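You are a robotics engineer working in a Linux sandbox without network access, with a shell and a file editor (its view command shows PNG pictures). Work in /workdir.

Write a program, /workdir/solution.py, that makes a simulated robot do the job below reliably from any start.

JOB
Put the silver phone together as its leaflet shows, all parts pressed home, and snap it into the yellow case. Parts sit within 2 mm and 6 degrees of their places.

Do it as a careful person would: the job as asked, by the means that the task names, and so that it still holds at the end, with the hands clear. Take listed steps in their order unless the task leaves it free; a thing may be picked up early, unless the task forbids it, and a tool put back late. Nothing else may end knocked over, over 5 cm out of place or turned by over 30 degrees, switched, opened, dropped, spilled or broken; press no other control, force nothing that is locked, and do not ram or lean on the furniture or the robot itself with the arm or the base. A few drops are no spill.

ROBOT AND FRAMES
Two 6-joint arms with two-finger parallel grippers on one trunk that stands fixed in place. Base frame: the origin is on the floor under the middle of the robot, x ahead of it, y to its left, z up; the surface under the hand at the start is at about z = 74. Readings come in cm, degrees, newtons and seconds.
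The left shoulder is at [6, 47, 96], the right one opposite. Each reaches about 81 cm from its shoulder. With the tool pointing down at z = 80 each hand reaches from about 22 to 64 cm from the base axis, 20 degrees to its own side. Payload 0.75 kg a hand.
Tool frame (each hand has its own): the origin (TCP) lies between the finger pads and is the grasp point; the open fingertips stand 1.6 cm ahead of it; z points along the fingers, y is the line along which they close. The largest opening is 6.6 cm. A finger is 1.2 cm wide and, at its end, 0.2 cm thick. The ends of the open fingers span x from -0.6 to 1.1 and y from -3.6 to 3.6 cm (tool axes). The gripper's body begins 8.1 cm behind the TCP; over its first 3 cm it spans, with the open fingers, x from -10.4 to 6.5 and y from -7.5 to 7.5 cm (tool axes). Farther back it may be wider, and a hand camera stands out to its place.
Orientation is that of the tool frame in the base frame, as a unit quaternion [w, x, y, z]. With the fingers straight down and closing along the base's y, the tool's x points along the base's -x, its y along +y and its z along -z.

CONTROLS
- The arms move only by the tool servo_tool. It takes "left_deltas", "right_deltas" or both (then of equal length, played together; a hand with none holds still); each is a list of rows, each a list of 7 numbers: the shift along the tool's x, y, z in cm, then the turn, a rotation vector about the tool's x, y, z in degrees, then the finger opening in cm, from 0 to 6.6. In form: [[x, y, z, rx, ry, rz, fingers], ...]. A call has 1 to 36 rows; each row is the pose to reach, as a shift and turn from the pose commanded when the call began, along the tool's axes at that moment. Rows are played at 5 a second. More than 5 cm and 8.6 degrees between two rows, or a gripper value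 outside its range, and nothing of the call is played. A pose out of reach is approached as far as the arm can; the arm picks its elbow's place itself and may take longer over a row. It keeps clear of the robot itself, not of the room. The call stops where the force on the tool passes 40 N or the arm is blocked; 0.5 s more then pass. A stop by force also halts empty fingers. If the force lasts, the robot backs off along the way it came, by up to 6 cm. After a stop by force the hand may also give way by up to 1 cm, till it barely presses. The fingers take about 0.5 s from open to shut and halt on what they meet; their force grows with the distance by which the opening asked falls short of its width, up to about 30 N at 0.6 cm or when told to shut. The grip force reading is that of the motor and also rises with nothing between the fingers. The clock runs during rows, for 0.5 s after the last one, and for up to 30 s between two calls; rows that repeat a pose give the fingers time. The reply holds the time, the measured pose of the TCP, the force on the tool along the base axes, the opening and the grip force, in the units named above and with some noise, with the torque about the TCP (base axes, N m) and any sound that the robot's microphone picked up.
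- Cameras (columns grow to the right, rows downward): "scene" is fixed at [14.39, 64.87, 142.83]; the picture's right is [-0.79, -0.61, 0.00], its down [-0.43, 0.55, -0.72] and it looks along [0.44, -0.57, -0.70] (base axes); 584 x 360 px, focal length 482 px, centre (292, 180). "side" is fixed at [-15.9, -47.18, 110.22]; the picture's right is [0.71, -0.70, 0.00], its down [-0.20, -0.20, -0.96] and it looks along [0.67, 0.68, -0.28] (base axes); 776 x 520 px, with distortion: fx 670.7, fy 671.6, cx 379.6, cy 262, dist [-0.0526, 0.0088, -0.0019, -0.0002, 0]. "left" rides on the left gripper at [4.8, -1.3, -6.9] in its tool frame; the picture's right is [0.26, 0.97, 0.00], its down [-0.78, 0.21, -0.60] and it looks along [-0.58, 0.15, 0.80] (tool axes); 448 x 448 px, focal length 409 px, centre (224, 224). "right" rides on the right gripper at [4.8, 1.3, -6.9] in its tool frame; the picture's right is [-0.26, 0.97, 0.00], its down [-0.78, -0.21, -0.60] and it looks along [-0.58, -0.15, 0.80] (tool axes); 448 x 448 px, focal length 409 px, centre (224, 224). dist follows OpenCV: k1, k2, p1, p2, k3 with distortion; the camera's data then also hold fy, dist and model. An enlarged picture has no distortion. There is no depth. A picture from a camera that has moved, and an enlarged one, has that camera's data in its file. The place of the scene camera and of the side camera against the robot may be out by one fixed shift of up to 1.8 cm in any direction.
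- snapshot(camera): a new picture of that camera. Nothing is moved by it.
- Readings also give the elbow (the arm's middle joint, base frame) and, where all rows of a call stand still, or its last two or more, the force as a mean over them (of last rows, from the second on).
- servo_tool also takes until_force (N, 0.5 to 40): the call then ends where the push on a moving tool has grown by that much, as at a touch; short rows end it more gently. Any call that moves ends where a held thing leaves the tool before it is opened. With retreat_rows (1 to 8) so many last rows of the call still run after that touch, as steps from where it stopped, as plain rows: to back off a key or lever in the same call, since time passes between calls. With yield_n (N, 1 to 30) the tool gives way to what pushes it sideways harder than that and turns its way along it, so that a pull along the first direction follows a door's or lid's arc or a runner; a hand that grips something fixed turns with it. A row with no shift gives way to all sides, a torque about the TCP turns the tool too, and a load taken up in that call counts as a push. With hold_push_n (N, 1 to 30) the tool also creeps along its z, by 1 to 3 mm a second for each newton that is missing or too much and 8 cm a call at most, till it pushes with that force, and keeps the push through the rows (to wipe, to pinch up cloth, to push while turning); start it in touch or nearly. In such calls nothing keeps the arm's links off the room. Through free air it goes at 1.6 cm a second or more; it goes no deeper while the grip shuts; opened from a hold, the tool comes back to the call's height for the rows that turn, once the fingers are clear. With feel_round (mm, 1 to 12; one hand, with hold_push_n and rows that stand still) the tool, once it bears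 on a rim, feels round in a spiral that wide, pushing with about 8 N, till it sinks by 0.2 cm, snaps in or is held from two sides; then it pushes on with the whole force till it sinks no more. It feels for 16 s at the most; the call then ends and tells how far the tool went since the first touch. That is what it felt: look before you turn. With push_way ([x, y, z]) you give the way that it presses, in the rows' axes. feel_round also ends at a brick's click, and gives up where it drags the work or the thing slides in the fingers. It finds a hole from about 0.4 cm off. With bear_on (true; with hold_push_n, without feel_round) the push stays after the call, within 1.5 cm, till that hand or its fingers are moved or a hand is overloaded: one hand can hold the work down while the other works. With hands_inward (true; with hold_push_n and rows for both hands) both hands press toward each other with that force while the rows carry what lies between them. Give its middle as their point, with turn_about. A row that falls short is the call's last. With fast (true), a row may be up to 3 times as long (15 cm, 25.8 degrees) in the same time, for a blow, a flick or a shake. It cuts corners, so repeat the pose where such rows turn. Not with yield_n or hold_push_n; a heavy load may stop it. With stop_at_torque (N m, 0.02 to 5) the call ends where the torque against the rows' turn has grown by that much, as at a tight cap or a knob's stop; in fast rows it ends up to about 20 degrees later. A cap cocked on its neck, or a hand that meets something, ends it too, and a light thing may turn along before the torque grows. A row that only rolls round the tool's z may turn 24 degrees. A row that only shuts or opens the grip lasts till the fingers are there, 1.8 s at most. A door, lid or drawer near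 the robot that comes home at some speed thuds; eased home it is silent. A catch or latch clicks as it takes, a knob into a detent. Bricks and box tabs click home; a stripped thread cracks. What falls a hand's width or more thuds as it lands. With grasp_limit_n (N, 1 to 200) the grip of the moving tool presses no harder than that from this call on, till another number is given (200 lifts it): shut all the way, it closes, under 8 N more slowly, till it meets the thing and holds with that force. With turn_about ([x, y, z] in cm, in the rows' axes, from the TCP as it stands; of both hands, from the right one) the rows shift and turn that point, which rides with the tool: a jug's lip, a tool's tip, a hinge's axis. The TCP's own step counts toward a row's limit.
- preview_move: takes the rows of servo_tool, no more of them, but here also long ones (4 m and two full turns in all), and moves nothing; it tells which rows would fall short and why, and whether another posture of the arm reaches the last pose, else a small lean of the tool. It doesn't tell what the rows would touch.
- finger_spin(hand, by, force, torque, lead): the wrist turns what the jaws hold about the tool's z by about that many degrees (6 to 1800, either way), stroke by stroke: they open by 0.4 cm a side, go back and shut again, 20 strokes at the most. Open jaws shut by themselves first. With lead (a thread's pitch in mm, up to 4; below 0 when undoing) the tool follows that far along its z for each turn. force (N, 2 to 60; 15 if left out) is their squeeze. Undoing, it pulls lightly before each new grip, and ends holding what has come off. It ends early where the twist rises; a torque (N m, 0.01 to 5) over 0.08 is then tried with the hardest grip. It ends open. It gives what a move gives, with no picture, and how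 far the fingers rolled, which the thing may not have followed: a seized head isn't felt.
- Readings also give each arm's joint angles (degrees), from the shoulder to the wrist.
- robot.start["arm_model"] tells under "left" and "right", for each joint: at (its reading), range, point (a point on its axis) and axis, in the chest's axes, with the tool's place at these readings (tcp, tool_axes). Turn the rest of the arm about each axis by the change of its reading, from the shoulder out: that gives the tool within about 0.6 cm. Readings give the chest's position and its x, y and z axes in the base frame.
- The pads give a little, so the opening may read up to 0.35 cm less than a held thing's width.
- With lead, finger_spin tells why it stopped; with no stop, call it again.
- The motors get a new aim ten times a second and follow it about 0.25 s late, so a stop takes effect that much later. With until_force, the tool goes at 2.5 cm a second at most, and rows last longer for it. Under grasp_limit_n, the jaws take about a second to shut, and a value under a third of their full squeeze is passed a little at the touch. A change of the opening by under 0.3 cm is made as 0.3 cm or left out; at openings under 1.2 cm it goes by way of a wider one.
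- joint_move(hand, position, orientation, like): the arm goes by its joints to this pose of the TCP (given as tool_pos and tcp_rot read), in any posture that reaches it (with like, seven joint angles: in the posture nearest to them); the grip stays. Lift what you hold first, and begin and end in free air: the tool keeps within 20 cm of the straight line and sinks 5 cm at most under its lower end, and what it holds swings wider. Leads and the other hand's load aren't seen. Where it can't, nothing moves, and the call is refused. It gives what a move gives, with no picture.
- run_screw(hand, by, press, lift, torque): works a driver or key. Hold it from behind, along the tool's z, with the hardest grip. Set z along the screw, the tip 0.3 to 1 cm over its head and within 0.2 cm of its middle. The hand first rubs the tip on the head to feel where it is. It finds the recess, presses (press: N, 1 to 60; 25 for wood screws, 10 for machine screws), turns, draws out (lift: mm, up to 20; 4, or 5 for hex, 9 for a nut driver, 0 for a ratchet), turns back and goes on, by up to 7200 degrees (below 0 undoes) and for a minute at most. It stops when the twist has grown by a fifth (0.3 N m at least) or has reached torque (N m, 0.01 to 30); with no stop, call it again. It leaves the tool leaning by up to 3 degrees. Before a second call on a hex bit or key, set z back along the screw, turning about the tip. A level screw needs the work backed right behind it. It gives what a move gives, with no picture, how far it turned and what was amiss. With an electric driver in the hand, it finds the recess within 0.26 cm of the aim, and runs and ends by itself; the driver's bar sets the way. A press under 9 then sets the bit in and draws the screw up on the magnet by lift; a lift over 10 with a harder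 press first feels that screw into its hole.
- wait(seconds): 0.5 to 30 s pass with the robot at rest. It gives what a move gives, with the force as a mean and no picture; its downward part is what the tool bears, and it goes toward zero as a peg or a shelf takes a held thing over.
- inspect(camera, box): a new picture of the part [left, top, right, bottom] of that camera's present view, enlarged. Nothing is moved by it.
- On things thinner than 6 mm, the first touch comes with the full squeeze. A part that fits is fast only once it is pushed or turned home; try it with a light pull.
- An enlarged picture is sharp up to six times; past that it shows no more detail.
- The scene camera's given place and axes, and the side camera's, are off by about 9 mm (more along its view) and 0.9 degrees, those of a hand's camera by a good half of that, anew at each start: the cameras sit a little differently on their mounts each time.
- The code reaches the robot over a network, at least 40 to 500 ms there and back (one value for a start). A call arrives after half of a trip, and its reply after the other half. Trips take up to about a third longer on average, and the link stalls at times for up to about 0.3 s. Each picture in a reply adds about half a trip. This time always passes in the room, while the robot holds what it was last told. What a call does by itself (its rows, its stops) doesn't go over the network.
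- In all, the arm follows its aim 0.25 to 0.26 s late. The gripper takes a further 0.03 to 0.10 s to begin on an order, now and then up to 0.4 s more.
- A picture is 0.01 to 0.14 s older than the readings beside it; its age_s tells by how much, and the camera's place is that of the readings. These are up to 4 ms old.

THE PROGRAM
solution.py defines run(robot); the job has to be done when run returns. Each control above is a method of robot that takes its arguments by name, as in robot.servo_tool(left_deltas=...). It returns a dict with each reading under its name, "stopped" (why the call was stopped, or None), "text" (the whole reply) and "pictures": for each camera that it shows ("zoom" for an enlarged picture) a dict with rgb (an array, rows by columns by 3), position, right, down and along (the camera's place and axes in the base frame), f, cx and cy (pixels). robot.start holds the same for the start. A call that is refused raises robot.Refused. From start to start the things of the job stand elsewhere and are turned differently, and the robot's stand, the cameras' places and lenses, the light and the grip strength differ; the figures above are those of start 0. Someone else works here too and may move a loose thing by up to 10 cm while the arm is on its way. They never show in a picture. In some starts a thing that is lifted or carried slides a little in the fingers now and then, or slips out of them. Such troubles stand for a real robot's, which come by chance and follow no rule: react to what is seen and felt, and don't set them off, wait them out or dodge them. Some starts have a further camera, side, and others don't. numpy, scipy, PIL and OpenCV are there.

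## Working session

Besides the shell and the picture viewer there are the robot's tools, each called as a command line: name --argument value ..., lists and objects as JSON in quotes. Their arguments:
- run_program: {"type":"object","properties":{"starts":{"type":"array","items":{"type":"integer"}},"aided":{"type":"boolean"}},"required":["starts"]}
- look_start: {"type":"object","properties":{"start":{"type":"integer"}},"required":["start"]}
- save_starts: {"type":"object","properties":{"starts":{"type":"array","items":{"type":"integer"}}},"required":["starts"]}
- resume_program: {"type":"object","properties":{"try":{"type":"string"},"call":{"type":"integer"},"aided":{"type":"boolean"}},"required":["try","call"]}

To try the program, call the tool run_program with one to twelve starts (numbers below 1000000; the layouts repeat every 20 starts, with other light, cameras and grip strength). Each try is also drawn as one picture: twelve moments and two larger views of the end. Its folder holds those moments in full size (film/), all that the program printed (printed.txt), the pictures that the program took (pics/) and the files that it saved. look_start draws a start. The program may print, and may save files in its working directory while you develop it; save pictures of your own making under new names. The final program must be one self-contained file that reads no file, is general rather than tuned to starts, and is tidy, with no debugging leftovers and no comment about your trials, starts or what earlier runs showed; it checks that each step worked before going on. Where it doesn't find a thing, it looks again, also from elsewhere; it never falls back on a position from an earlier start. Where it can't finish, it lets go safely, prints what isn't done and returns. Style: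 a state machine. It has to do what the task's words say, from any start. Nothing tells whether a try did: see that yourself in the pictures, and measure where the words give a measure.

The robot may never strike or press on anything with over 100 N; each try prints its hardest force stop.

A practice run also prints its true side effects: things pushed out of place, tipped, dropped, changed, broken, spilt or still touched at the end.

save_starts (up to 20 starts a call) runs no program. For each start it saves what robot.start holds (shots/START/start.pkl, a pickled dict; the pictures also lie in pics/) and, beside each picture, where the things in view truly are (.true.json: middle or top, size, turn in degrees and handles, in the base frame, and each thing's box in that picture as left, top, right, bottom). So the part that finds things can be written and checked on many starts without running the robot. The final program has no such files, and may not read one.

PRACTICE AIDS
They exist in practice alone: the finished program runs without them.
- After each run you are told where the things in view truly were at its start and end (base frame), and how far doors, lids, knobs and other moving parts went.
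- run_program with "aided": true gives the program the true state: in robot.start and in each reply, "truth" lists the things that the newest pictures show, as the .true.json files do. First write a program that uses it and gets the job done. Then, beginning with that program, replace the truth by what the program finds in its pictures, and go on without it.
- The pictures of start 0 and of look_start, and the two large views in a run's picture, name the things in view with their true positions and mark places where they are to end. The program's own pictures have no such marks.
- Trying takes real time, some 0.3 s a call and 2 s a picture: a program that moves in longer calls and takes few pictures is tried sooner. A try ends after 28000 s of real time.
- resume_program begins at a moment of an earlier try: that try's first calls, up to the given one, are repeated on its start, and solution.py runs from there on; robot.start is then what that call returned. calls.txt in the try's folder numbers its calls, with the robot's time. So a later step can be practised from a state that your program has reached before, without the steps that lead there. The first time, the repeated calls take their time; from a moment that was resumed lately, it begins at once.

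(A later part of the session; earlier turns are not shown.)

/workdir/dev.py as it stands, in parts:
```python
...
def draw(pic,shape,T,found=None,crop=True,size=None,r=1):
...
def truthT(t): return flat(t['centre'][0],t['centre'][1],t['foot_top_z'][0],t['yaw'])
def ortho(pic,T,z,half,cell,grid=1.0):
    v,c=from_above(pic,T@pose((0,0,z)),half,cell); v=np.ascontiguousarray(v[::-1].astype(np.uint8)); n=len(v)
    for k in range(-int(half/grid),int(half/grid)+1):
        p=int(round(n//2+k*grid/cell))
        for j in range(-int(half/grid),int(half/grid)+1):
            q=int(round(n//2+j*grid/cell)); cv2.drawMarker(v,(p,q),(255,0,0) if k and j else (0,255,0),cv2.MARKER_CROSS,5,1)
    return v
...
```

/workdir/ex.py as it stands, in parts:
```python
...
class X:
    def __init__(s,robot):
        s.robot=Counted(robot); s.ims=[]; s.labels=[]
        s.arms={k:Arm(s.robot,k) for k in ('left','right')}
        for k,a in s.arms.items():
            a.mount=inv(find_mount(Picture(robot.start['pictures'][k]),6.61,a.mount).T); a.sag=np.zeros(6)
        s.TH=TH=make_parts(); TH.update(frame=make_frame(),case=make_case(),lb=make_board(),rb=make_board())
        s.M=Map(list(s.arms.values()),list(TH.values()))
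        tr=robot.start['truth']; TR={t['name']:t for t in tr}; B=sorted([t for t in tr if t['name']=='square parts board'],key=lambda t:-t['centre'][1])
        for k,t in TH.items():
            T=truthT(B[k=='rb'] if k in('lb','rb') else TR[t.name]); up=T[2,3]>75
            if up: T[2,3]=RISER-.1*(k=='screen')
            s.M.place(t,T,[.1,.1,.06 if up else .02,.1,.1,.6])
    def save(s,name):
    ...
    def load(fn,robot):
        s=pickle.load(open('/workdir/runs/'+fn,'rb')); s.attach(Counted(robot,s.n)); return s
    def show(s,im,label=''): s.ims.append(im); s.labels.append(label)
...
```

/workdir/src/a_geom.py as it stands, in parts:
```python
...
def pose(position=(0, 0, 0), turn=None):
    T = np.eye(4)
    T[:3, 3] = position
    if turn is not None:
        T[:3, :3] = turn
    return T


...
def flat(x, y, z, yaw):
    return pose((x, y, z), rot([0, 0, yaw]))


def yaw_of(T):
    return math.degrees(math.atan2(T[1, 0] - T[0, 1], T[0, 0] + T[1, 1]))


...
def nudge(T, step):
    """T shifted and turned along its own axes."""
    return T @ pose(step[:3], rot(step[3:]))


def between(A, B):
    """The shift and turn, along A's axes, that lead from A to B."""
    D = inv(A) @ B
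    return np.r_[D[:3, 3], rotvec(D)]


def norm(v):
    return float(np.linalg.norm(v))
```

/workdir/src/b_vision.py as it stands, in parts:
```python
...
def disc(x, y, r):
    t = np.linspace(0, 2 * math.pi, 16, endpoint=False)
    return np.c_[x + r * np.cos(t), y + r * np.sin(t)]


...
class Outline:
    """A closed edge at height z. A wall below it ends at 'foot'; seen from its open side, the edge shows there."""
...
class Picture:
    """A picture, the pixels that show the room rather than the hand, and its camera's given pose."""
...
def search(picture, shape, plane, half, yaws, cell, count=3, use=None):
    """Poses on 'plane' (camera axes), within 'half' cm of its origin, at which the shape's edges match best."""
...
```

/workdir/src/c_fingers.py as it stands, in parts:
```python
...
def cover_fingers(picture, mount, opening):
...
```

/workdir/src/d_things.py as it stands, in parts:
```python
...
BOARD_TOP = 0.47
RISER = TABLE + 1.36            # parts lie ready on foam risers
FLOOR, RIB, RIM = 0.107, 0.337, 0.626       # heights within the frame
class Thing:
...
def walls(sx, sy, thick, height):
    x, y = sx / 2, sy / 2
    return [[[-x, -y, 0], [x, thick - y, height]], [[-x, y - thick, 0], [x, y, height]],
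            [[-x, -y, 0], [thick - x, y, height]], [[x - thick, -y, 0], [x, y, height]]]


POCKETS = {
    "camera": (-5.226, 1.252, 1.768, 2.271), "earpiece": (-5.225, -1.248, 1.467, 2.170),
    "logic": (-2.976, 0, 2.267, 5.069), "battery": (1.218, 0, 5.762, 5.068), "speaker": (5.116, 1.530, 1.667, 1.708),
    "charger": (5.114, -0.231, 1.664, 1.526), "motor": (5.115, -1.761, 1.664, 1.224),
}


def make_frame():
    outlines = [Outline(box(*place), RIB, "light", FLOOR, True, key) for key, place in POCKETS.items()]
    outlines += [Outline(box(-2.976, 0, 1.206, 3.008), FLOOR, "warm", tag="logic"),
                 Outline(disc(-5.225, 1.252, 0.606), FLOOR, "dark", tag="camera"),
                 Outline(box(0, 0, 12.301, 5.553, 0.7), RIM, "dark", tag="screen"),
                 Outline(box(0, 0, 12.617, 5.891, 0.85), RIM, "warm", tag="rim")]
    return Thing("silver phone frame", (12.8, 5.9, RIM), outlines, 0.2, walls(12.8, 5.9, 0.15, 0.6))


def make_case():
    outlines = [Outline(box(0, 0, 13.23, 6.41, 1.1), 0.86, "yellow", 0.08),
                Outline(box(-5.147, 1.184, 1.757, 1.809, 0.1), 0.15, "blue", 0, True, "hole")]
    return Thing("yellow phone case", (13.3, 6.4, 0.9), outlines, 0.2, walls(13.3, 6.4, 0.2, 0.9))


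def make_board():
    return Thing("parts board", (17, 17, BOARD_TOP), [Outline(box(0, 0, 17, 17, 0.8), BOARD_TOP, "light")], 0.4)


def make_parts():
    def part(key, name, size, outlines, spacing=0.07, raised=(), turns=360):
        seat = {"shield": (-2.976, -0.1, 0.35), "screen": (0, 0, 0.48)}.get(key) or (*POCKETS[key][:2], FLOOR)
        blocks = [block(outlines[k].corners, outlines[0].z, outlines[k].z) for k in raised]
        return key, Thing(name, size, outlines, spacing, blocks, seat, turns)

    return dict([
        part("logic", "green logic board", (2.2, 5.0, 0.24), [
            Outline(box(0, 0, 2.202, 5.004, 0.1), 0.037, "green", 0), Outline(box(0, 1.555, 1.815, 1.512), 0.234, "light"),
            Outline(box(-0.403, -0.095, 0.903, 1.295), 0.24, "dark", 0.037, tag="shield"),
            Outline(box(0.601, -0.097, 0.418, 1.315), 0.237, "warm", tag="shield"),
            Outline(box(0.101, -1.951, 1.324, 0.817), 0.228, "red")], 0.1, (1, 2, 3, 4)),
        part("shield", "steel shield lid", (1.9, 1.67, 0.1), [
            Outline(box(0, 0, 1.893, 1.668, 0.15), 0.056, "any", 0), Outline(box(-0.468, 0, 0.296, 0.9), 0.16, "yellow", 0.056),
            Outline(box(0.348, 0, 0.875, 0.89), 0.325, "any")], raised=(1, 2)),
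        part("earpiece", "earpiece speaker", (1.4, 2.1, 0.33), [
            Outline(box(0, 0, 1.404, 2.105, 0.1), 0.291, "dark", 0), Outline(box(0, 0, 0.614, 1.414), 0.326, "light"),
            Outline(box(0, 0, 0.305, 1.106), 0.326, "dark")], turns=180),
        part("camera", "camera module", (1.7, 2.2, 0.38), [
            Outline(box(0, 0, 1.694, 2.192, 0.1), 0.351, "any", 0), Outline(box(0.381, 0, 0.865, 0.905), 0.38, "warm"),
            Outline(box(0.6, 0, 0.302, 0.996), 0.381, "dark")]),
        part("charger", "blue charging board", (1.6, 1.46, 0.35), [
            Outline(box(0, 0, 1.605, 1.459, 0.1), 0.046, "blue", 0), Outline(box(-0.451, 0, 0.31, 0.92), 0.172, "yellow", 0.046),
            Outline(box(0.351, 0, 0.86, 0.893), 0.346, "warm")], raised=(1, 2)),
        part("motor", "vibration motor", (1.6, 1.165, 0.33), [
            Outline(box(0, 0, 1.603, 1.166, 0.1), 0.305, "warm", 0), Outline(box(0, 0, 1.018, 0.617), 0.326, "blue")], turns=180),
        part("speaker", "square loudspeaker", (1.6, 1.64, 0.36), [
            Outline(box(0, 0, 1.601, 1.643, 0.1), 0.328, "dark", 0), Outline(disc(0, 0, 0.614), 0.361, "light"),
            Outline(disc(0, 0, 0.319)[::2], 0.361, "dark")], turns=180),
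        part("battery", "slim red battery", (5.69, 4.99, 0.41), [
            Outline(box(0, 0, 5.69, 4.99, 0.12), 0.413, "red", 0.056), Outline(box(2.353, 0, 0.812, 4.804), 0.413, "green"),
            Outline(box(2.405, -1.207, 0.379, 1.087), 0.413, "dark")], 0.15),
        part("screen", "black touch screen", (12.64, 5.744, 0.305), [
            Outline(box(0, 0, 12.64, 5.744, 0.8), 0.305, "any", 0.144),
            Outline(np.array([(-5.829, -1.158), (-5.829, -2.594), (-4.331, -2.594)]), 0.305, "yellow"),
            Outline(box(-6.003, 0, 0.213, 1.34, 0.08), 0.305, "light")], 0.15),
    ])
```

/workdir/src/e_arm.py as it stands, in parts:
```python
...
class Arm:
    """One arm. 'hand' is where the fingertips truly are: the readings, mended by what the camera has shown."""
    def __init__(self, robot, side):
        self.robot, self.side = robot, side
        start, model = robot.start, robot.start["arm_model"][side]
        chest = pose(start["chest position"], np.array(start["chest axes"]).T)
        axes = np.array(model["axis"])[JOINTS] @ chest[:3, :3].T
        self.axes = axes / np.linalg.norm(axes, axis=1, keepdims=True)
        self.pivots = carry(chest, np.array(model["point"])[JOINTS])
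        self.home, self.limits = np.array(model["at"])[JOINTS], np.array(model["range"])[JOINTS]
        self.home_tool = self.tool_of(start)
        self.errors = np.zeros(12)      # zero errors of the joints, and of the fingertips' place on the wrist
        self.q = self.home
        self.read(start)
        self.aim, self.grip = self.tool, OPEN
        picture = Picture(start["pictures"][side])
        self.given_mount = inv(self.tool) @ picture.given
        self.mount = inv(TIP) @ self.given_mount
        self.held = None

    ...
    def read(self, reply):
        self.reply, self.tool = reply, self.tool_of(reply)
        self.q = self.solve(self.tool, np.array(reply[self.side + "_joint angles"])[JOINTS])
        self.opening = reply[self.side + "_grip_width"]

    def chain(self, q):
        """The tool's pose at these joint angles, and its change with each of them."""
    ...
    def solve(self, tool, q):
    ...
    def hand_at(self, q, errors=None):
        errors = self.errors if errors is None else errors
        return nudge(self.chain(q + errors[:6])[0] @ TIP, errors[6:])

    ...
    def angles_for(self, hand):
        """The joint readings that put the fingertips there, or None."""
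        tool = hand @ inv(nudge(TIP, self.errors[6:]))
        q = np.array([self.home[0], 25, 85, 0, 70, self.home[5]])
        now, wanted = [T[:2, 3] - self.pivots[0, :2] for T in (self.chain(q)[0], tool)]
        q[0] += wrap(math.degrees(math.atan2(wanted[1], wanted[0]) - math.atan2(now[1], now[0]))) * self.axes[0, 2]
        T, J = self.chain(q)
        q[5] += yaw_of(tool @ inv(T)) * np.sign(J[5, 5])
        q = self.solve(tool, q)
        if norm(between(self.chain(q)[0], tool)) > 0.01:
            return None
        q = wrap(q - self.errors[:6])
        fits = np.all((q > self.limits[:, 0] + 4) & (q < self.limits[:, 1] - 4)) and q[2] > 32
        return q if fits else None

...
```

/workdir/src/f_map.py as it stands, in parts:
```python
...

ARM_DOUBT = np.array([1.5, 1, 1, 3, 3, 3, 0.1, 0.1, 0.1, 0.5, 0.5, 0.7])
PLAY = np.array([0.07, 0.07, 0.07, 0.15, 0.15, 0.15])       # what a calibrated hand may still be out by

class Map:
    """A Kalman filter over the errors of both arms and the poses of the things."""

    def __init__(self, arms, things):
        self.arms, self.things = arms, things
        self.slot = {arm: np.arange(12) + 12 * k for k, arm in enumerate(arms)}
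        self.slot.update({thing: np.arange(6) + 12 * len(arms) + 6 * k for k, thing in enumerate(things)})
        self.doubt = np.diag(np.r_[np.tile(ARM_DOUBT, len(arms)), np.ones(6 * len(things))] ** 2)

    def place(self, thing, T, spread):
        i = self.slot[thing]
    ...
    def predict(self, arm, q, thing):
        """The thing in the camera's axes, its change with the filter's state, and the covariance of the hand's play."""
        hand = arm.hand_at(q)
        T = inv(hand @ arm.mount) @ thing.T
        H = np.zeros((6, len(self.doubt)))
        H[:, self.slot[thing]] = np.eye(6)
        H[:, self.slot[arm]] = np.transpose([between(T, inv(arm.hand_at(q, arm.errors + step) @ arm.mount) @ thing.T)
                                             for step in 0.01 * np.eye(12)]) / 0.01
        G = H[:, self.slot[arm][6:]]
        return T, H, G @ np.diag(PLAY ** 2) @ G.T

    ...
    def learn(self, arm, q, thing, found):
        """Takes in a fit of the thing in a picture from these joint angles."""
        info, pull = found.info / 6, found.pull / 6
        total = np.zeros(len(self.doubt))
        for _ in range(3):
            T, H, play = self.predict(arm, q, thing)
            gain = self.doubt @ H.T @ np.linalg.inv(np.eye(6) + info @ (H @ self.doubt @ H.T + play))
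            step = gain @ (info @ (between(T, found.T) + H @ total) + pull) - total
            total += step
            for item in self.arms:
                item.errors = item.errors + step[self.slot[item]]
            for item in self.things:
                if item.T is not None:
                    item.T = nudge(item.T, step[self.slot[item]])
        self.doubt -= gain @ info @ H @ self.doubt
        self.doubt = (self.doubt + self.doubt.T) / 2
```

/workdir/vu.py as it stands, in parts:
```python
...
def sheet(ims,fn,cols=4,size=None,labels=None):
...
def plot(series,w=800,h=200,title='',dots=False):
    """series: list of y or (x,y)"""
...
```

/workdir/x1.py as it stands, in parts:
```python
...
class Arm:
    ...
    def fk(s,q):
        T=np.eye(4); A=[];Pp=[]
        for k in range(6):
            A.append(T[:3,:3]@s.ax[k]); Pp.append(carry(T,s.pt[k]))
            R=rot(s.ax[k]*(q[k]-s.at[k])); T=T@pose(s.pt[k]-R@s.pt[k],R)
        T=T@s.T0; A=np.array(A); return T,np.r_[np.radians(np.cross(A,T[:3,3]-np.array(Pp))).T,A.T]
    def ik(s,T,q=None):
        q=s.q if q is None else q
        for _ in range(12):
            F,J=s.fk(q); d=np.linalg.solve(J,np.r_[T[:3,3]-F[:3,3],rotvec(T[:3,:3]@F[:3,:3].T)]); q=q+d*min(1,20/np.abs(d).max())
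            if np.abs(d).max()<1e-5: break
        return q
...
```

View /workdir/runs/012_start12/sheet.png

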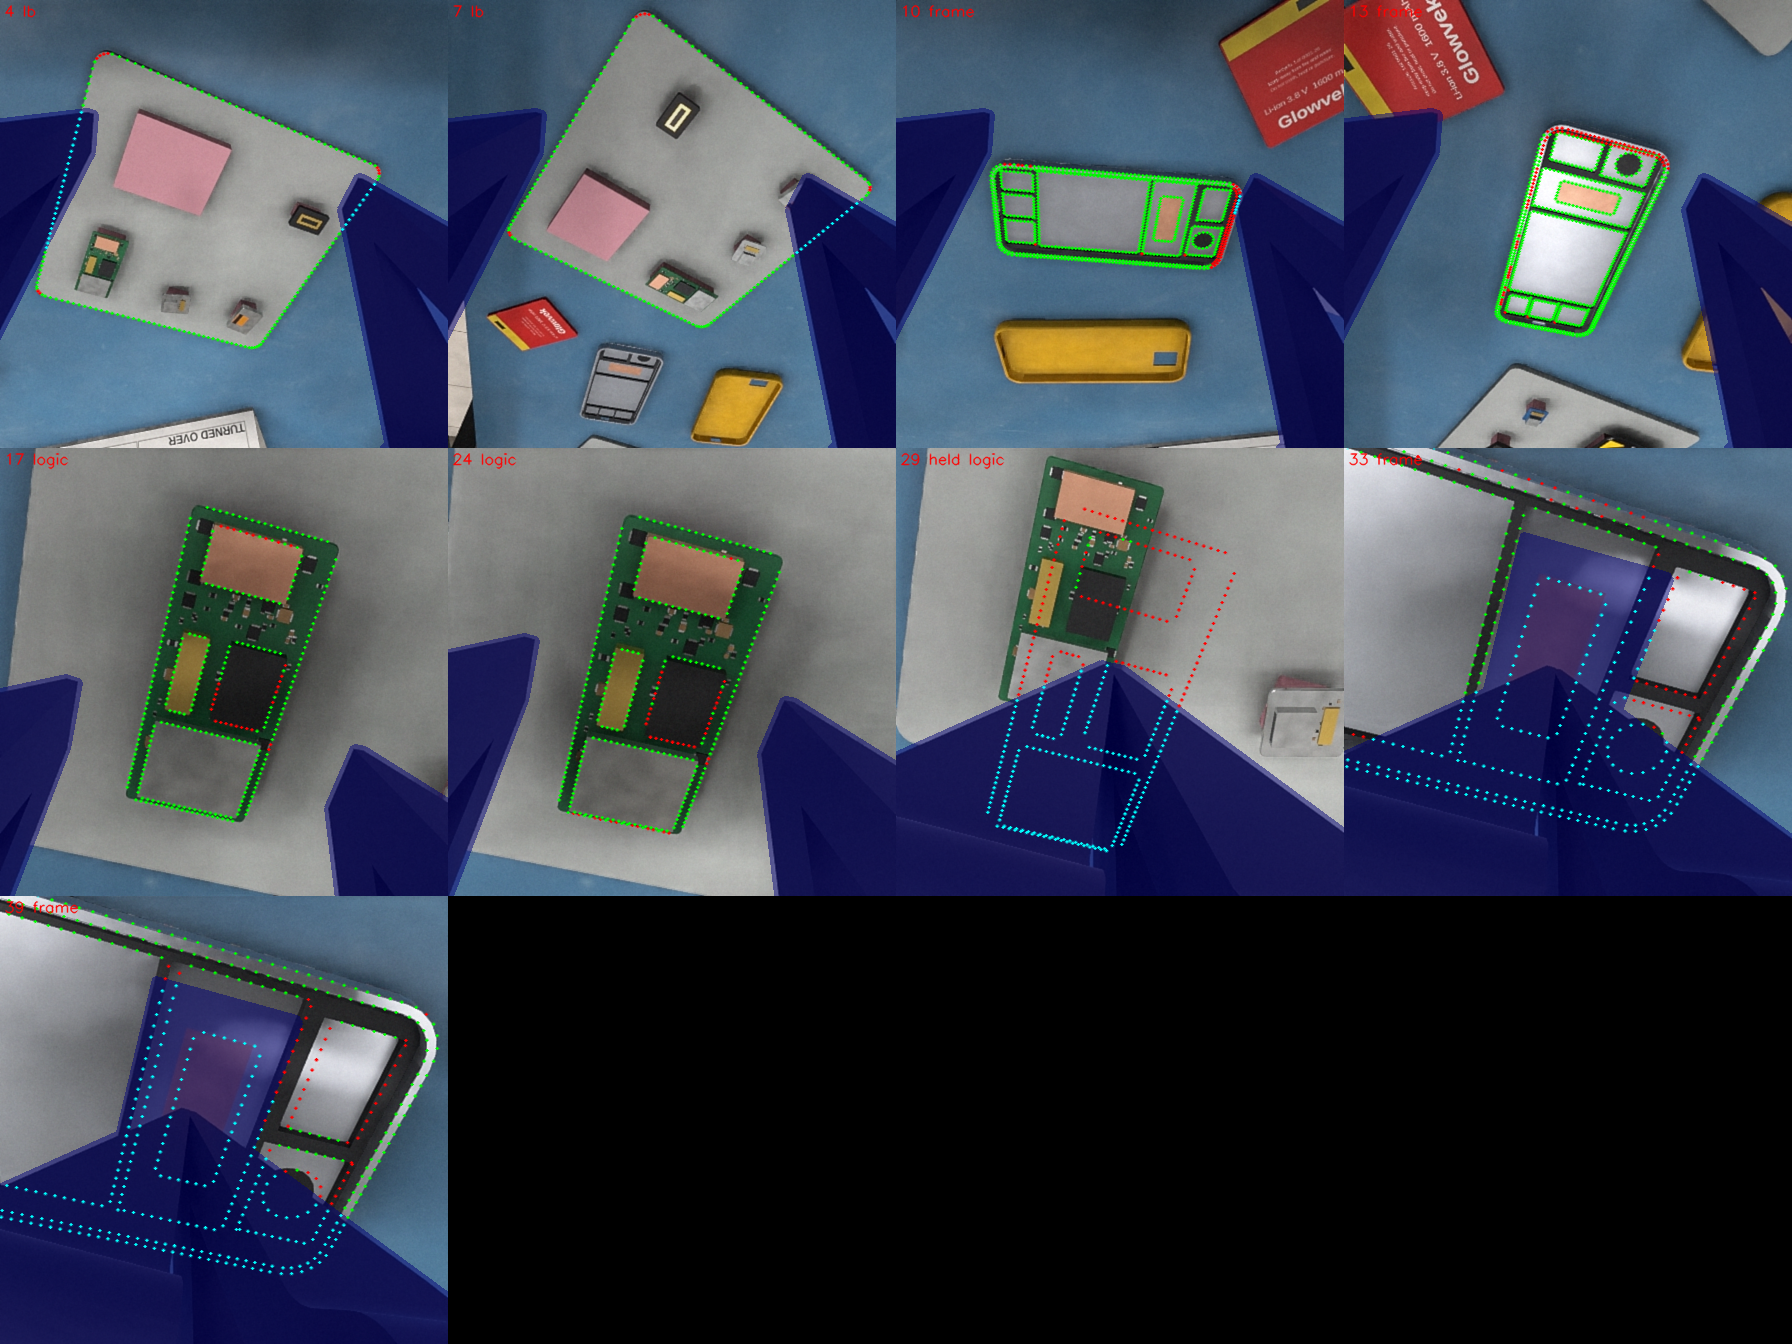

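```bash
cd /workdir && cat runs/012_start12/calls.txt | tr '\n' ';'; ls runs/012_start12/ runs/012_start12/pics
```

```text
1 2.3 s servo_tool;2 4.1 s servo_tool;3 5.1 s servo_tool;4 5.4 s snapshot;5 8.8 s servo_tool;6 9.8 s servo_tool;7 10.1 s snapshot;8 13.6 s servo_tool;9 14.6 s servo_tool;10 14.9 s snapshot;11 18.1 s servo_tool;12 19.1 s servo_tool;13 19.4 s snapshot;14 22.4 s servo_tool;15 23.4 s servo_tool;16 27.2 s servo_tool;17 27.6 s inspect;18 28.9 s servo_tool;19 32.7 s servo_tool;20 36.5 s servo_tool;21 40.3 s servo_tool;22 44.1 s servo_tool;23 48.0 s servo_tool;24 48.3 s inspect;25 49.7 s servo_tool;26 51.3 s servo_tool;27 52.5 s servo_tool;28 53.5 s servo_tool;29 53.8 s inspect;30 55.6 s servo_tool;31 56.8 s servo_tool;32 60.6 s servo_tool;33 60.9 s inspect;34 65.1 s servo_tool;35 68.9 s servo_tool;36 72.7 s servo_tool;37 76.5 s servo_tool;38 80.3 s servo_tool;39 80.6 s inspect;runs/012_start12/:
calls.txt
ck_cal.pkl
ck_hover.pkl
ck_picked.pkl
film
film.png
pics
printed.txt
sheet.png
solution.py

runs/012_start12/pics:
000_left.json
000_left.png
000_right.json
000_right.png
000_scene.json
000_scene.png
000_side.json
000_side.png
005_left.json
005_left.png
008_left.json
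008_left.png
012_left.json
012_left.png
016_left.json
016_left.png
021_zoom.json
021_zoom.png
031_zoom.json
031_zoom.png
037_zoom.json
037_zoom.png
042_zoom.json
042_zoom.png
050_zoom.json
050_zoom.png
```

```bash
cd /workdir && cat >> ex.py <<'EOF'
def loadpic(fn):
    import json
    d=json.load(open(fn[:-4]+'.json')); d['rgb']=cv2.imread(fn)[:,:,::-1]; return d
EOF
cat runs/012_start12/pics/021_zoom.json; echo; cat > t16.py <<'EOF'
from ex import *
x=pickle.load(open('runs/012_start12/ck_cal.pkl','rb')); a=x.arms['left']; TH=x.TH
class R: n=0
x.robot=R
obs=[]
for fn,op,ks in [('005_left',6.61,['lb','logic','earpiece']),('008_left',6.61,['lb','logic','earpiece','frame']),('012_left',6.61,['frame','battery']),('016_left',6.61,['frame']),('021_zoom',3.8,['logic']),('031_zoom',3.8,['logic']),('037_zoom',0,['logic']),('042_zoom',0,['frame']),('050_zoom',0,['frame'])]:
    p=Picture(loadpic(f'runs/012_start12/pics/{fn}.png')); H=p.given@inv(a.given_mount); q=a.solve(H,a.angles_for(H@TIP)); cover_fingers(p,a.mount,op)
    for k in ks:
        t=TH[k]; G=x.M.predict(a,q,t)[0]; big=t.size.max()>4; c=[]
        for z in (-.4,0,.4): c+=search(p,t.shape,G@pose((0,0,z)),1,[-2,0,2],.05,2)
        F=max((fit([p],t.shape,G,[1,1,1,.5,.5,3],(.15,.1,.05,.03),None,T) for s,T in c),key=lambda F:F.score)
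        print(fn,k,'%.2f %.2f'%(F.score,F.seen),between(G,F.T),'sd',np.sqrt(np.diag(np.linalg.inv(F.info))))
        if fn!='037_zoom': obs.append((fn,k,q,F))
        if 'zoom' in fn: x.show(draw(p,t.shape,F.T,F.found,False,600),fn)
sheet(x.ims,'v/a.png',3)
ks=sorted({o[1] for o in obs})
def res(v,show=False):
    out=[]
    for fn,k,q,F in obs:
        i=12+4*ks.index(k); T=inv(a.hand_at(q,v[:12])@a.mount)@nudge(flat(*TH[k].T[:2,3],74 if TH[k].T[2,3]<75 else 75.36,yaw_of(TH[k].T)),np.r_[v[i:i+3],0,0,v[i+3]])
        r=between(T,F.T); C=np.linalg.inv(F.info+np.diag([1,1,1,4,4,.1]))*4+np.diag([.03,.03,.03,.1,.1,.1])**2; out.append(np.linalg.solve(np.linalg.cholesky(C),r))
        if show: print(fn,k,r)
    return np.r_[np.concatenate(out),v[:12]/ARM_DOUBT,v[12:]/np.array([[1,1,.01 if TH[k].T[2,3]<75 else .1,2] for k in ks]).ravel()]
s=least_squares(res,np.r_[a.errors,np.zeros(4*len(ks))]); print(s.x[:12],dict(zip(ks,s.x[12:].reshape(-1,4)))); res(s.x,True)
EOF
python t16.py
```

```text
{"position": [29.56, 22.6, 86.04], "right": [0.0756, 0.9963, -0.0411], "down": [0.7694, -0.0321, 0.6378], "along": [0.6341, -0.0799, -0.7691], "f": 744.5, "cx": 204.0, "cy": 407.9, "age_s": 0.102}
005_left lb 0.94 0.81 [ 0.07 -0.02  0.08 -0.04  0.03  0.01] sd [0.01 0.01 0.02 0.09 0.11 0.05]
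005_left logic 0.85 1.00 [ 0.06 -0.07  0.1  -0.05  0.09  0.06] sd [0.   0.06 0.06 0.43 0.83 0.13]
005_left earpiece 1.00 1.00 [ 0.03  0.05 -0.11  0.11  0.01  0.27] sd [0.07 0.08 0.14 1.08 1.22 0.62]
008_left lb 0.96 0.92 [-0.06 -0.02  0.06  0.15  0.03 -0.  ] sd [0.01 0.01 0.02 0.1  0.11 0.04]
008_left logic 0.75 1.00 [-0.16 -0.13  0.16 -0.29 -0.09 -0.14] sd [0.11 0.09 0.13 0.71 0.59 0.59]
008_left earpiece 1.00 1.00 [-0.07  0.01 -0.02 -0.02 -0.01  0.1 ] sd [0.02 0.03 0.09 1.43 1.68 0.5 ]
008_left frame 0.94 0.96 [-0.17  0.03  0.09  0.03 -0.2  -0.12] sd [0.06 0.01 0.03 0.19 0.08 0.06]
012_left frame 0.90 0.99 [-0.03  0.01 -0.06  0.06 -0.05 -0.02] sd [0.   0.01 0.01 0.08 0.1  0.07]
012_left battery 0.88 0.58 [ 0.04  0.13 -0.13 -0.13  0.02  0.66] sd [0.03 0.01 0.06 0.46 0.37 0.13]
016_left frame 0.88 1.00 [ 0.12  0.06 -0.04  0.46 -0.11  0.  ] sd [0.01 0.   0.01 0.16 0.07 0.03]
021_zoom logic 0.91 1.00 [-0.23 -0.04 -0.26  0.11 -0.03 -0.04] sd [0.   0.   0.01 0.11 0.2  0.04]
031_zoom logic 0.88 1.00 [-0.23 -0.03 -0.3  -0.02  0.13  0.01] sd [0.   0.   0.01 0.11 0.19 0.03]
037_zoom logic 0.92 0.80 [-0.09 -0.03 -0.17 -0.22  0.06  0.22] sd [0.   0.01 0.01 0.29 0.35 0.05]
042_zoom frame 0.80 0.33 [-0.3   0.01 -0.24 -0.1  -0.   -0.02] sd [0.   0.   0.01 0.13 0.14 0.04]
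050_zoom frame 0.82 0.33 [-0.31  0.04 -0.28 -0.18  0.21  0.01] sd [0.   0.01 0.02 0.14 0.2  0.05]
[-1.09  0.15  0.24  0.34  3.79 -2.34 -0.04  0.05 -0.07 -0.04 -0.01  0.11] {'battery': array([ 0.54, -0.58,  0.  ,  0.99]), 'earpiece': array([-1.03, -0.1 , -0.02,  0.53]), 'frame': array([-0.37, -0.75,  0.  ,  0.37]), 'lb': array([ 0.06, -0.93, -0.01,  0.4 ]), 'logic': array([ 0.01, -0.93, -0.06,  0.4 ])}
005_left lb [-0.    0.   -0.02 -0.13  0.06  0.01]
005_left logic [ 0.01 -0.01  0.05 -0.17  0.11  0.05]
005_left earpiece [ 0.11  0.12 -0.2   0.13  0.13  0.14]
008_left lb [ 0.01  0.   -0.05 -0.01 -0.06  0.01]
008_left logic [-0.06 -0.07  0.11 -0.48 -0.19 -0.13]
008_left earpiece [ 0.02 -0.05 -0.13 -0.12  0.18 -0.01]
008_left frame [ 0.01  0.02 -0.03 -0.16 -0.23 -0.07]
012_left frame [ 0.03 -0.03  0.05 -0.05  0.01  0.  ]
012_left battery [ 0.01 -0.    0.02 -0.26 -0.04  0.06]
016_left frame [-0.01  0.01  0.07  0.32 -0.05  0.03]
021_zoom logic [-0.01 -0.01 -0.01 -0.03 -0.07 -0.03]
031_zoom logic [-0.01  0.   -0.02 -0.16  0.09  0.02]
042_zoom frame [-0.   -0.02 -0.02 -0.2   0.04  0.01]
050_zoom frame [-0.01  0.01 -0.05 -0.28  0.24  0.04]
```

View /workdir/v/a.png

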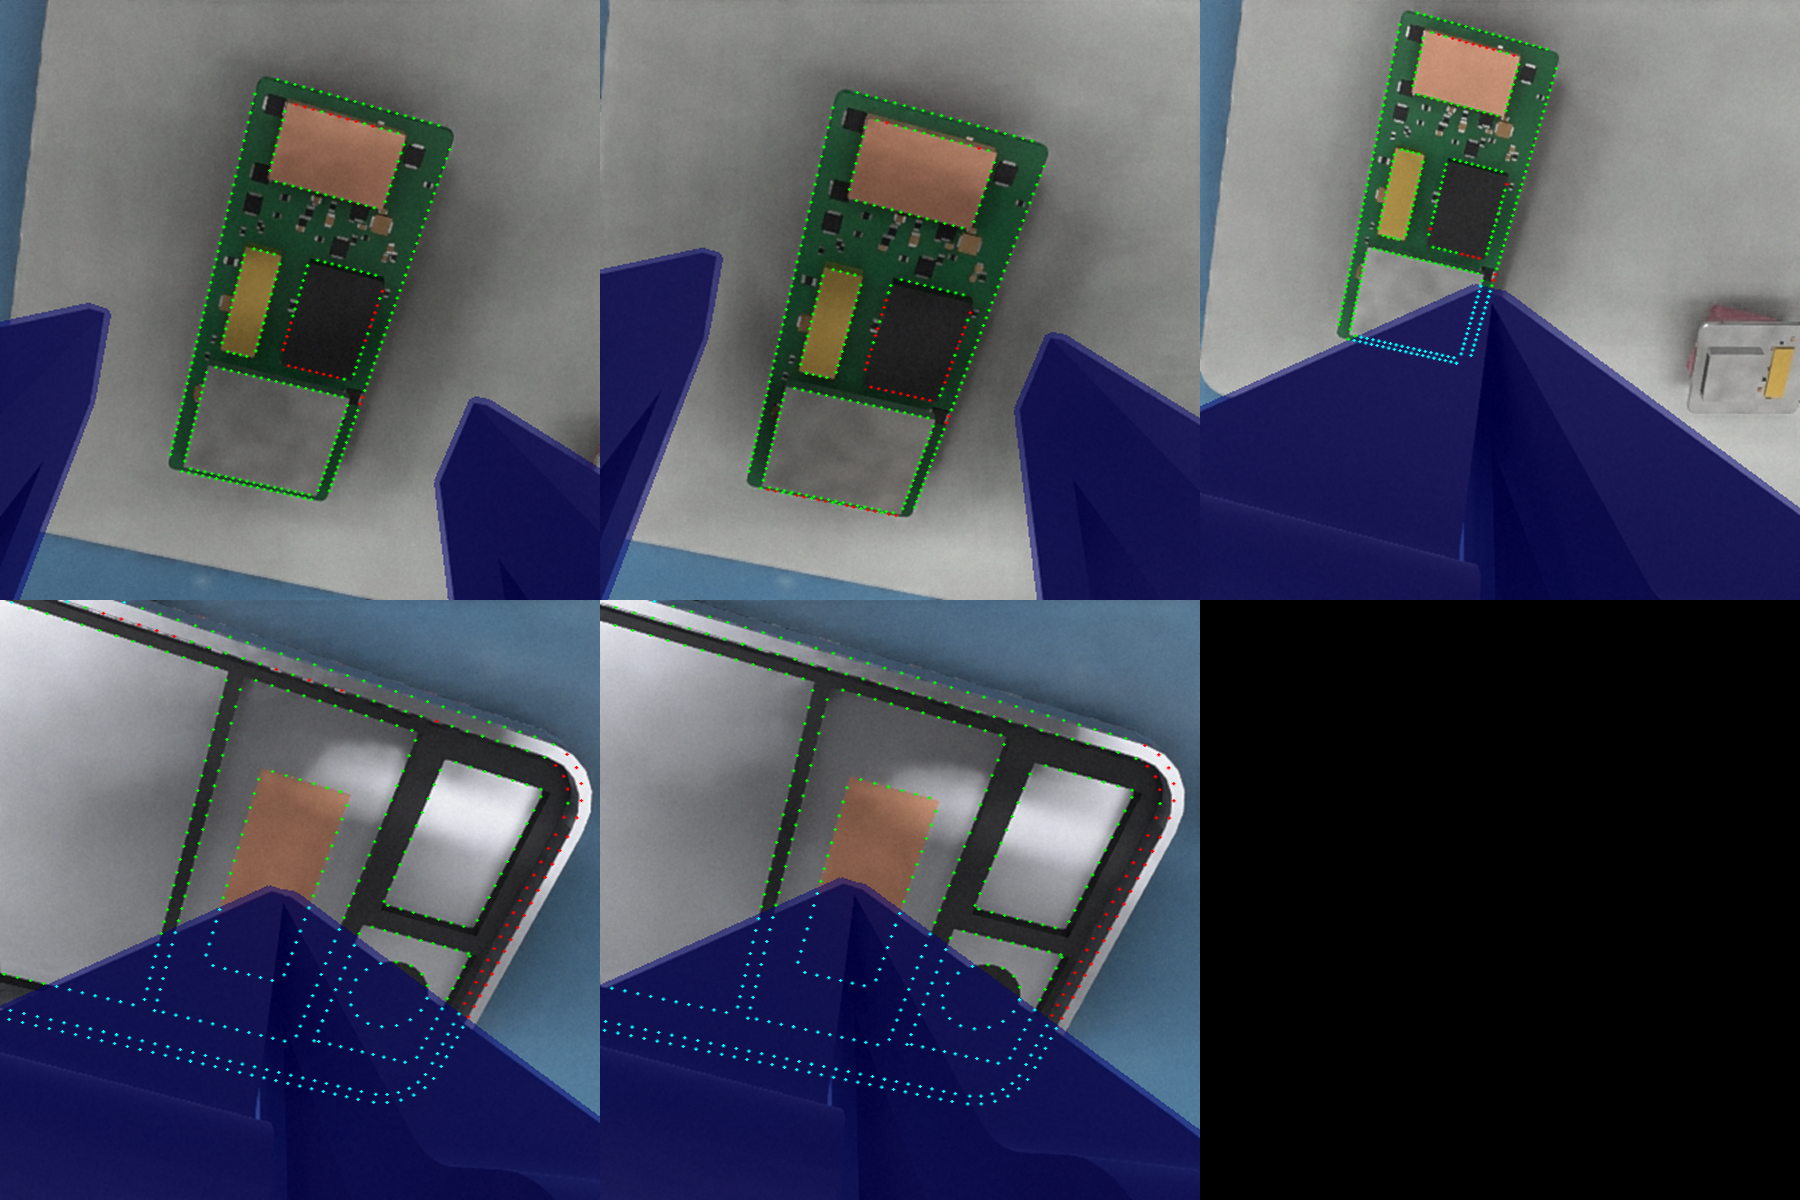

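```bash
cd /workdir && cat > t17.py <<'EOF'
from ex import *
from vu import plot
o5=pickle.load(open('runs/006_start5/out.pkl','rb'))
fr=make_frame(); use=~np.isin(fr.shape.tags,['rim','screen']); ims=[]
for k in range(4):
    q=o5[('silver phone frame',k)]; p=Picture(q); G=inv(p.given)@truthT(o5['T']['silver phone frame']); c=[]
    for z in (-2,-1,0,1,2): c+=search(p,fr.shape,G@pose((0,0,z)),3.5,[-6,-3,0,3,6],.15,1)
    F=max((fit([p],fr.shape,T,[1,1,1,3,3,5],(.4,.3,.2,.1,.05,.03),use) for s,T in c),key=lambda F:F.score)
    print(k,F.score,inv(F.T)[:3,3])
    row=[ortho(p,F.T@pose((x,y,0)),RIM,.9,.005,.2) for x,y in ((-6,2.4),(6,2.4),(-6,-2.4),(6,-2.4))]
    ims+=row
sheet(ims,'v/a.png',4)
EOF
python t17.py
```

```text
0 0.9436274509803921 [  6.05 -12.43  21.04]
1 0.9095810299702719 [  5.87 -12.3   20.54]
2 0.9729402513042384 [ -7.75 -10.73  17.2 ]
3 0.9507699174916043 [-1.42 -9.68 19.09]
```

View /workdir/v/a.png

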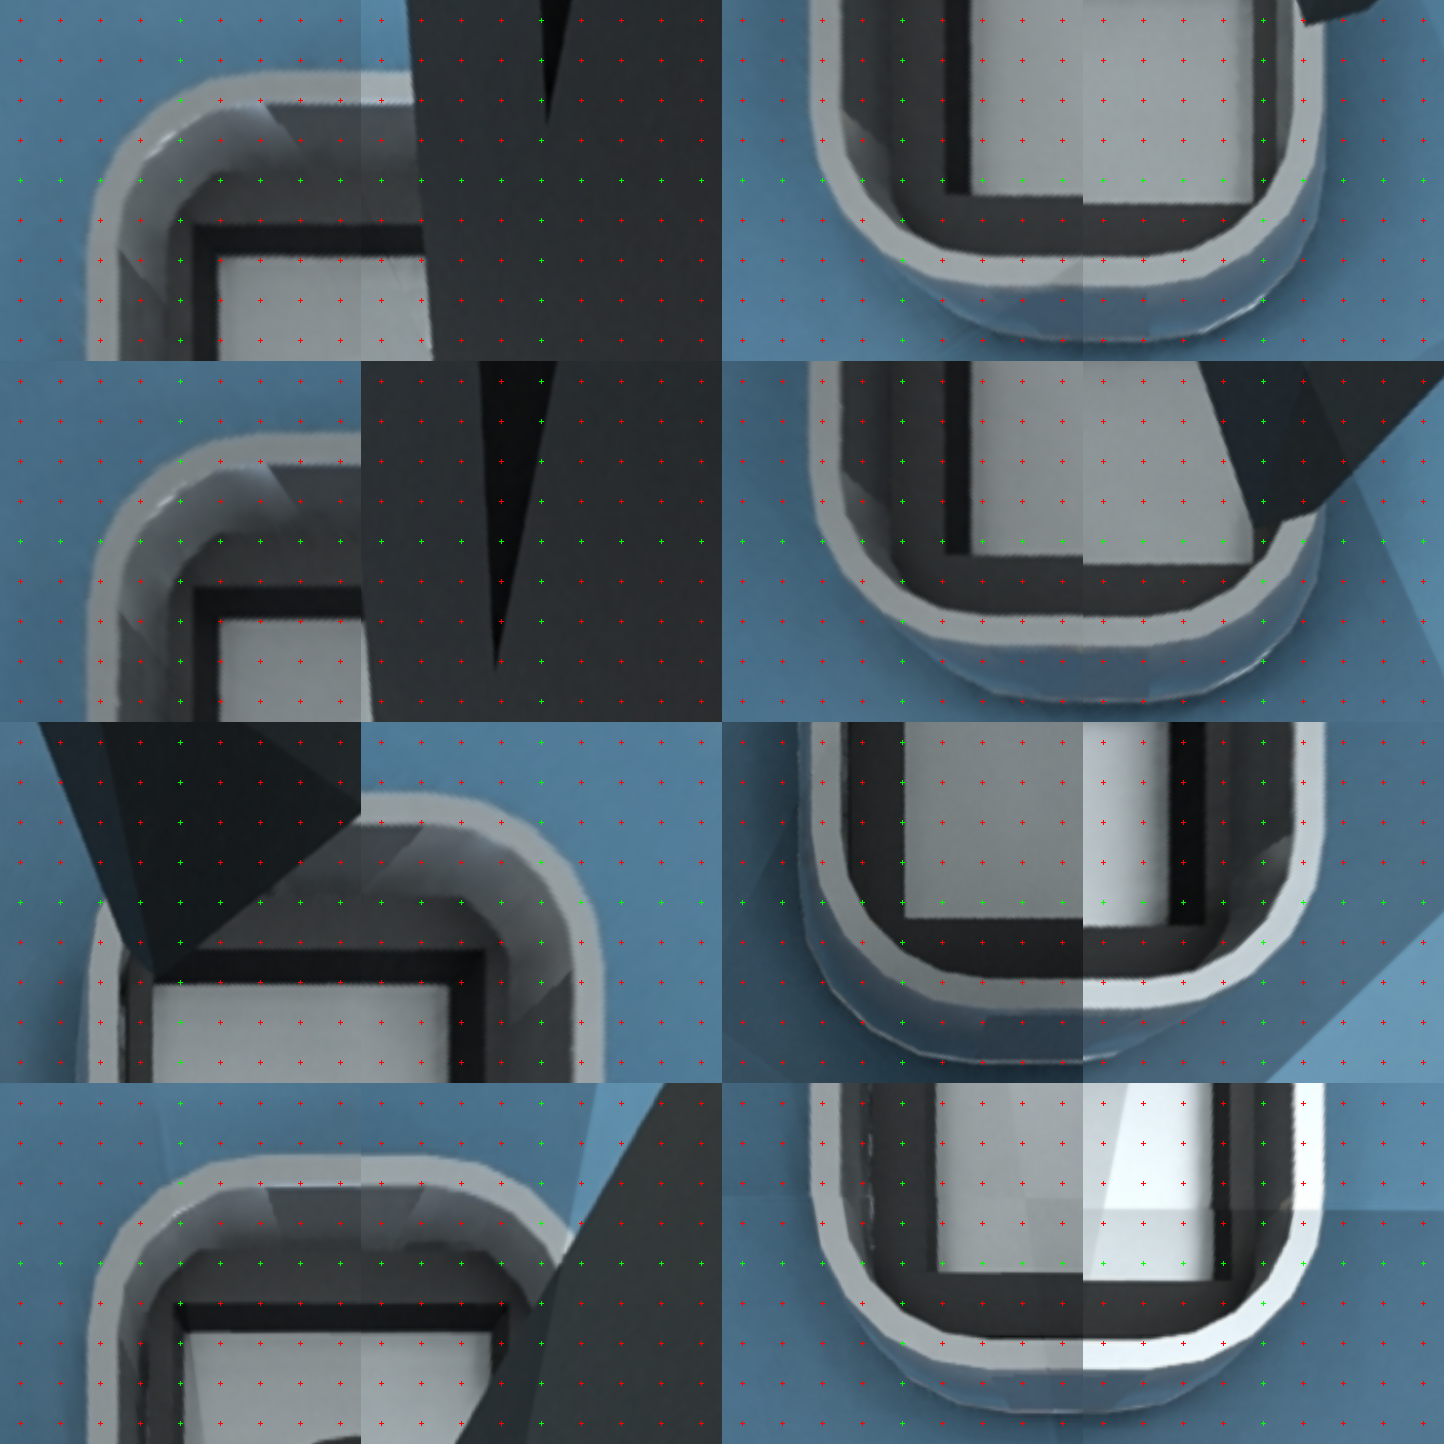

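```bash
cd /workdir && python - <<'EOF'
s=open('src/d_things.py').read()
a=s.index('POCKETS = {'); b=s.index('def make_case')
s=s[:a]+'''POCKETS = {
    "camera": (-5.151, 1.252, 1.768, 2.271), "earpiece": (-5.150, -1.248, 1.467, 2.170),
    "logic": (-2.901, 0, 2.267, 5.069), "battery": (1.293, 0, 5.762, 5.068), "speaker": (5.191, 1.530, 1.667, 1.708),
    "charger": (5.189, -0.231, 1.664, 1.526), "motor": (5.190, -1.761, 1.664, 1.224),
}


def make_frame():
    outlines = [Outline(box(*place), RIB, "light", FLOOR, True, key) for key, place in POCKETS.items()]
    outlines += [Outline(box(-2.901, 0, 1.206, 3.008), FLOOR, "warm", tag="logic"),
                 Outline(disc(-5.150, 1.252, 0.606), FLOOR, "dark", tag="camera"),
                 Outline(box(0, 0, 12.46, 5.56, 0.75), RIM, "dark", tag="screen"),
                 Outline(box(0, 0, 12.78, 5.885, 0.9), RIM, "warm", tag="rim", weight=0.5)]
    return Thing("silver phone frame", (12.8, 5.9, RIM), outlines, 0.2, walls(12.78, 5.88, 0.15, 0.6))


'''+s[b:]
a=s.index('    return dict([\n')
s=s[:a]+'''    return dict([
        part("logic", "green logic board", (2.2, 5.0, 0.29), [
            Outline(box(0, 0, 2.202, 5.004, 0.1), 0.087, "green", 0.05), Outline(box(0, 1.555, 1.815, 1.512), 0.284, "light"),
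            Outline(box(-0.403, -0.095, 0.903, 1.295), 0.29, "dark", 0.087, tag="shield", weight=0.3),
            Outline(box(0.601, -0.097, 0.418, 1.315), 0.287, "warm", tag="shield"),
            Outline(box(0.101, -1.951, 1.324, 0.817), 0.278, "red")], 0.1, (1, 2, 3, 4)),
        part("shield", "steel shield lid", (1.9, 1.67, 0.11), [
            Outline(box(0, 0, 1.893, 1.668, 0.15), 0.106, "any", 0.05), Outline(box(-0.468, 0, 0.296, 0.9), 0.21, "yellow", 0.106),
            Outline(box(0.348, 0, 0.875, 0.89), 0.375, "any")], raised=(1, 2)),
        part("earpiece", "earpiece speaker", (1.4, 2.1, 0.37), [
            Outline(box(0, 0, 1.404, 2.105, 0.1), 0.341, "dark", 0.05), Outline(box(0, 0, 0.614, 1.414), 0.376, "light"),
            Outline(box(0, 0, 0.305, 1.106), 0.376, "dark")], turns=180),
        part("camera", "camera module", (1.7, 2.2, 0.42), [
            Outline(box(0, 0, 1.694, 2.192, 0.1), 0.401, "any", 0.05), Outline(box(0.381, 0, 0.865, 0.905), 0.43, "warm"),
            Outline(box(0.6, 0, 0.302, 0.996), 0.431, "dark")]),
        part("charger", "blue charging board", (1.6, 1.46, 0.39), [
            Outline(box(0, 0, 1.605, 1.459, 0.1), 0.096, "blue", 0.05), Outline(box(-0.451, 0, 0.31, 0.92), 0.222, "yellow", 0.096),
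            Outline(box(0.351, 0, 0.86, 0.893), 0.396, "warm")], raised=(1, 2)),
        part("motor", "vibration motor", (1.6, 1.165, 0.37), [
            Outline(box(0, 0, 1.603, 1.166, 0.1), 0.355, "warm", 0.05), Outline(box(0, 0, 1.018, 0.617), 0.376, "blue")], turns=180),
        part("speaker", "square loudspeaker", (1.6, 1.64, 0.4), [
            Outline(box(0, 0, 1.601, 1.643, 0.1), 0.378, "dark", 0.05), Outline(disc(0, 0, 0.614), 0.411, "light"),
            Outline(disc(0, 0, 0.319)[::2], 0.411, "dark")], turns=180),
'''+s[s.index('        part("battery"'):]
s=s.replace('TABLE + 1.36','TABLE + 1.3 ').replace('(-2.976, -0.1, 0.35)','(-2.9, -0.1, 0.39)').replace('box(0, 0, 17, 17, 0.8)','box(0, 0, 17, 17, 0.4)')
open('src/d_things.py','w').write(s)
s=open('src/e_arm.py').read()
s=s.replace("np.zeros(12)      # zero errors of the joints, and of the fingertips' place on the wrist","np.zeros(15)      # errors of the joints' zeros, of the fingertips' place on the wrist and of the shoulder's")
s=s.replace("return nudge(self.chain(q + errors[:6])[0] @ TIP, errors[6:])","return pose(errors[12:]) @ nudge(self.chain(q + errors[:6])[0] @ TIP, errors[6:12])")
s=s.replace("tool = hand @ inv(nudge(TIP, self.errors[6:]))","tool = pose(-self.errors[12:]) @ hand @ inv(nudge(TIP, self.errors[6:12]))")
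open('src/e_arm.py','w').write(s)
s=open('src/f_map.py').read()
s=s.replace("0.5, 0.5, 0.7])","0.5, 0.5, 0.7, 0.5, 0.5, 0.2])").replace("np.arange(12) + 12 * k","np.arange(15) + 15 * k").replace("12 * len(arms)","15 * len(arms)").replace("np.eye(12)","np.eye(15)").replace("[6:]]","[6:12]]")
s=s.replace("""            gain = self.doubt""","""            ray = np.r_[inv(T)[:3, 3], 0, 0, 0]
            play += np.outer(ray, ray) * (SIZE_DOUBT * norm(ray) / thing.size.max()) ** 2
            gain = self.doubt""")
s=s.replace("\n\nclass Map","SIZE_DOUBT = 0.0006     # by how much a thing may look too large, in radians\n\n\nclass Map")
open('src/f_map.py','w').write(s)
EOF
sed -i 's/\[.1,.1,.06 if up else .02,.1,.1,.6\]/[1,1,.04 if up else .02,.1,.1,2]/; s/RISER-.1\*(k==.screen.)/RISER/' ex.py
cat > t18.py <<'EOF'
import x1
from x1 import *
from vu import plot
np.set_printoptions(precision=3,suppress=True,linewidth=200)
st,log=pickle.load(open('runs/009_start9/out.pkl','rb'))
log=[e for e in log if e['tag'][0]=='ramp']; t=np.array([e['t'] for e in log]); dt=np.diff(t); J=np.array([e['tag'][1] for e in log]); ims=[]
for i,s in enumerate(('left','right')):
    a=x1.Arm(None,s,st); qc=np.array([a.ik(e['a'][i][0],e['a'][i][2]) for e in log]); q=np.array([a.ik(e['a'][i][1],e['a'][i][2]) for e in log]); P=np.array([e['a'][i][1][:3,3] for e in log]); C=np.array([e['a'][i][0][:3,3] for e in log])
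    for j in range(3):
        m=J==j; Jac=a.fk(q[m][0])[1][:3]; d=(P[m]-P[m][0]); dc=C[m]-C[m][0]; u=Jac[:,j]/norm(Jac[:,j])
        v=np.cross(u,[0,0,1]) if j==0 else Jac[:,0]/norm(Jac[:,0]); w=np.cross(u,v)
        ims.append(plot([(t[m],dc@u),(t[m],d@u),(t[m],d@v),(t[m],d@w)],850,330,f'{s} {j}'))
sheet([ims[k] for k in (0,3,1,4,2,5)],'v/a.png',2)
EOF
python t18.py
```

```text
(no output)
```

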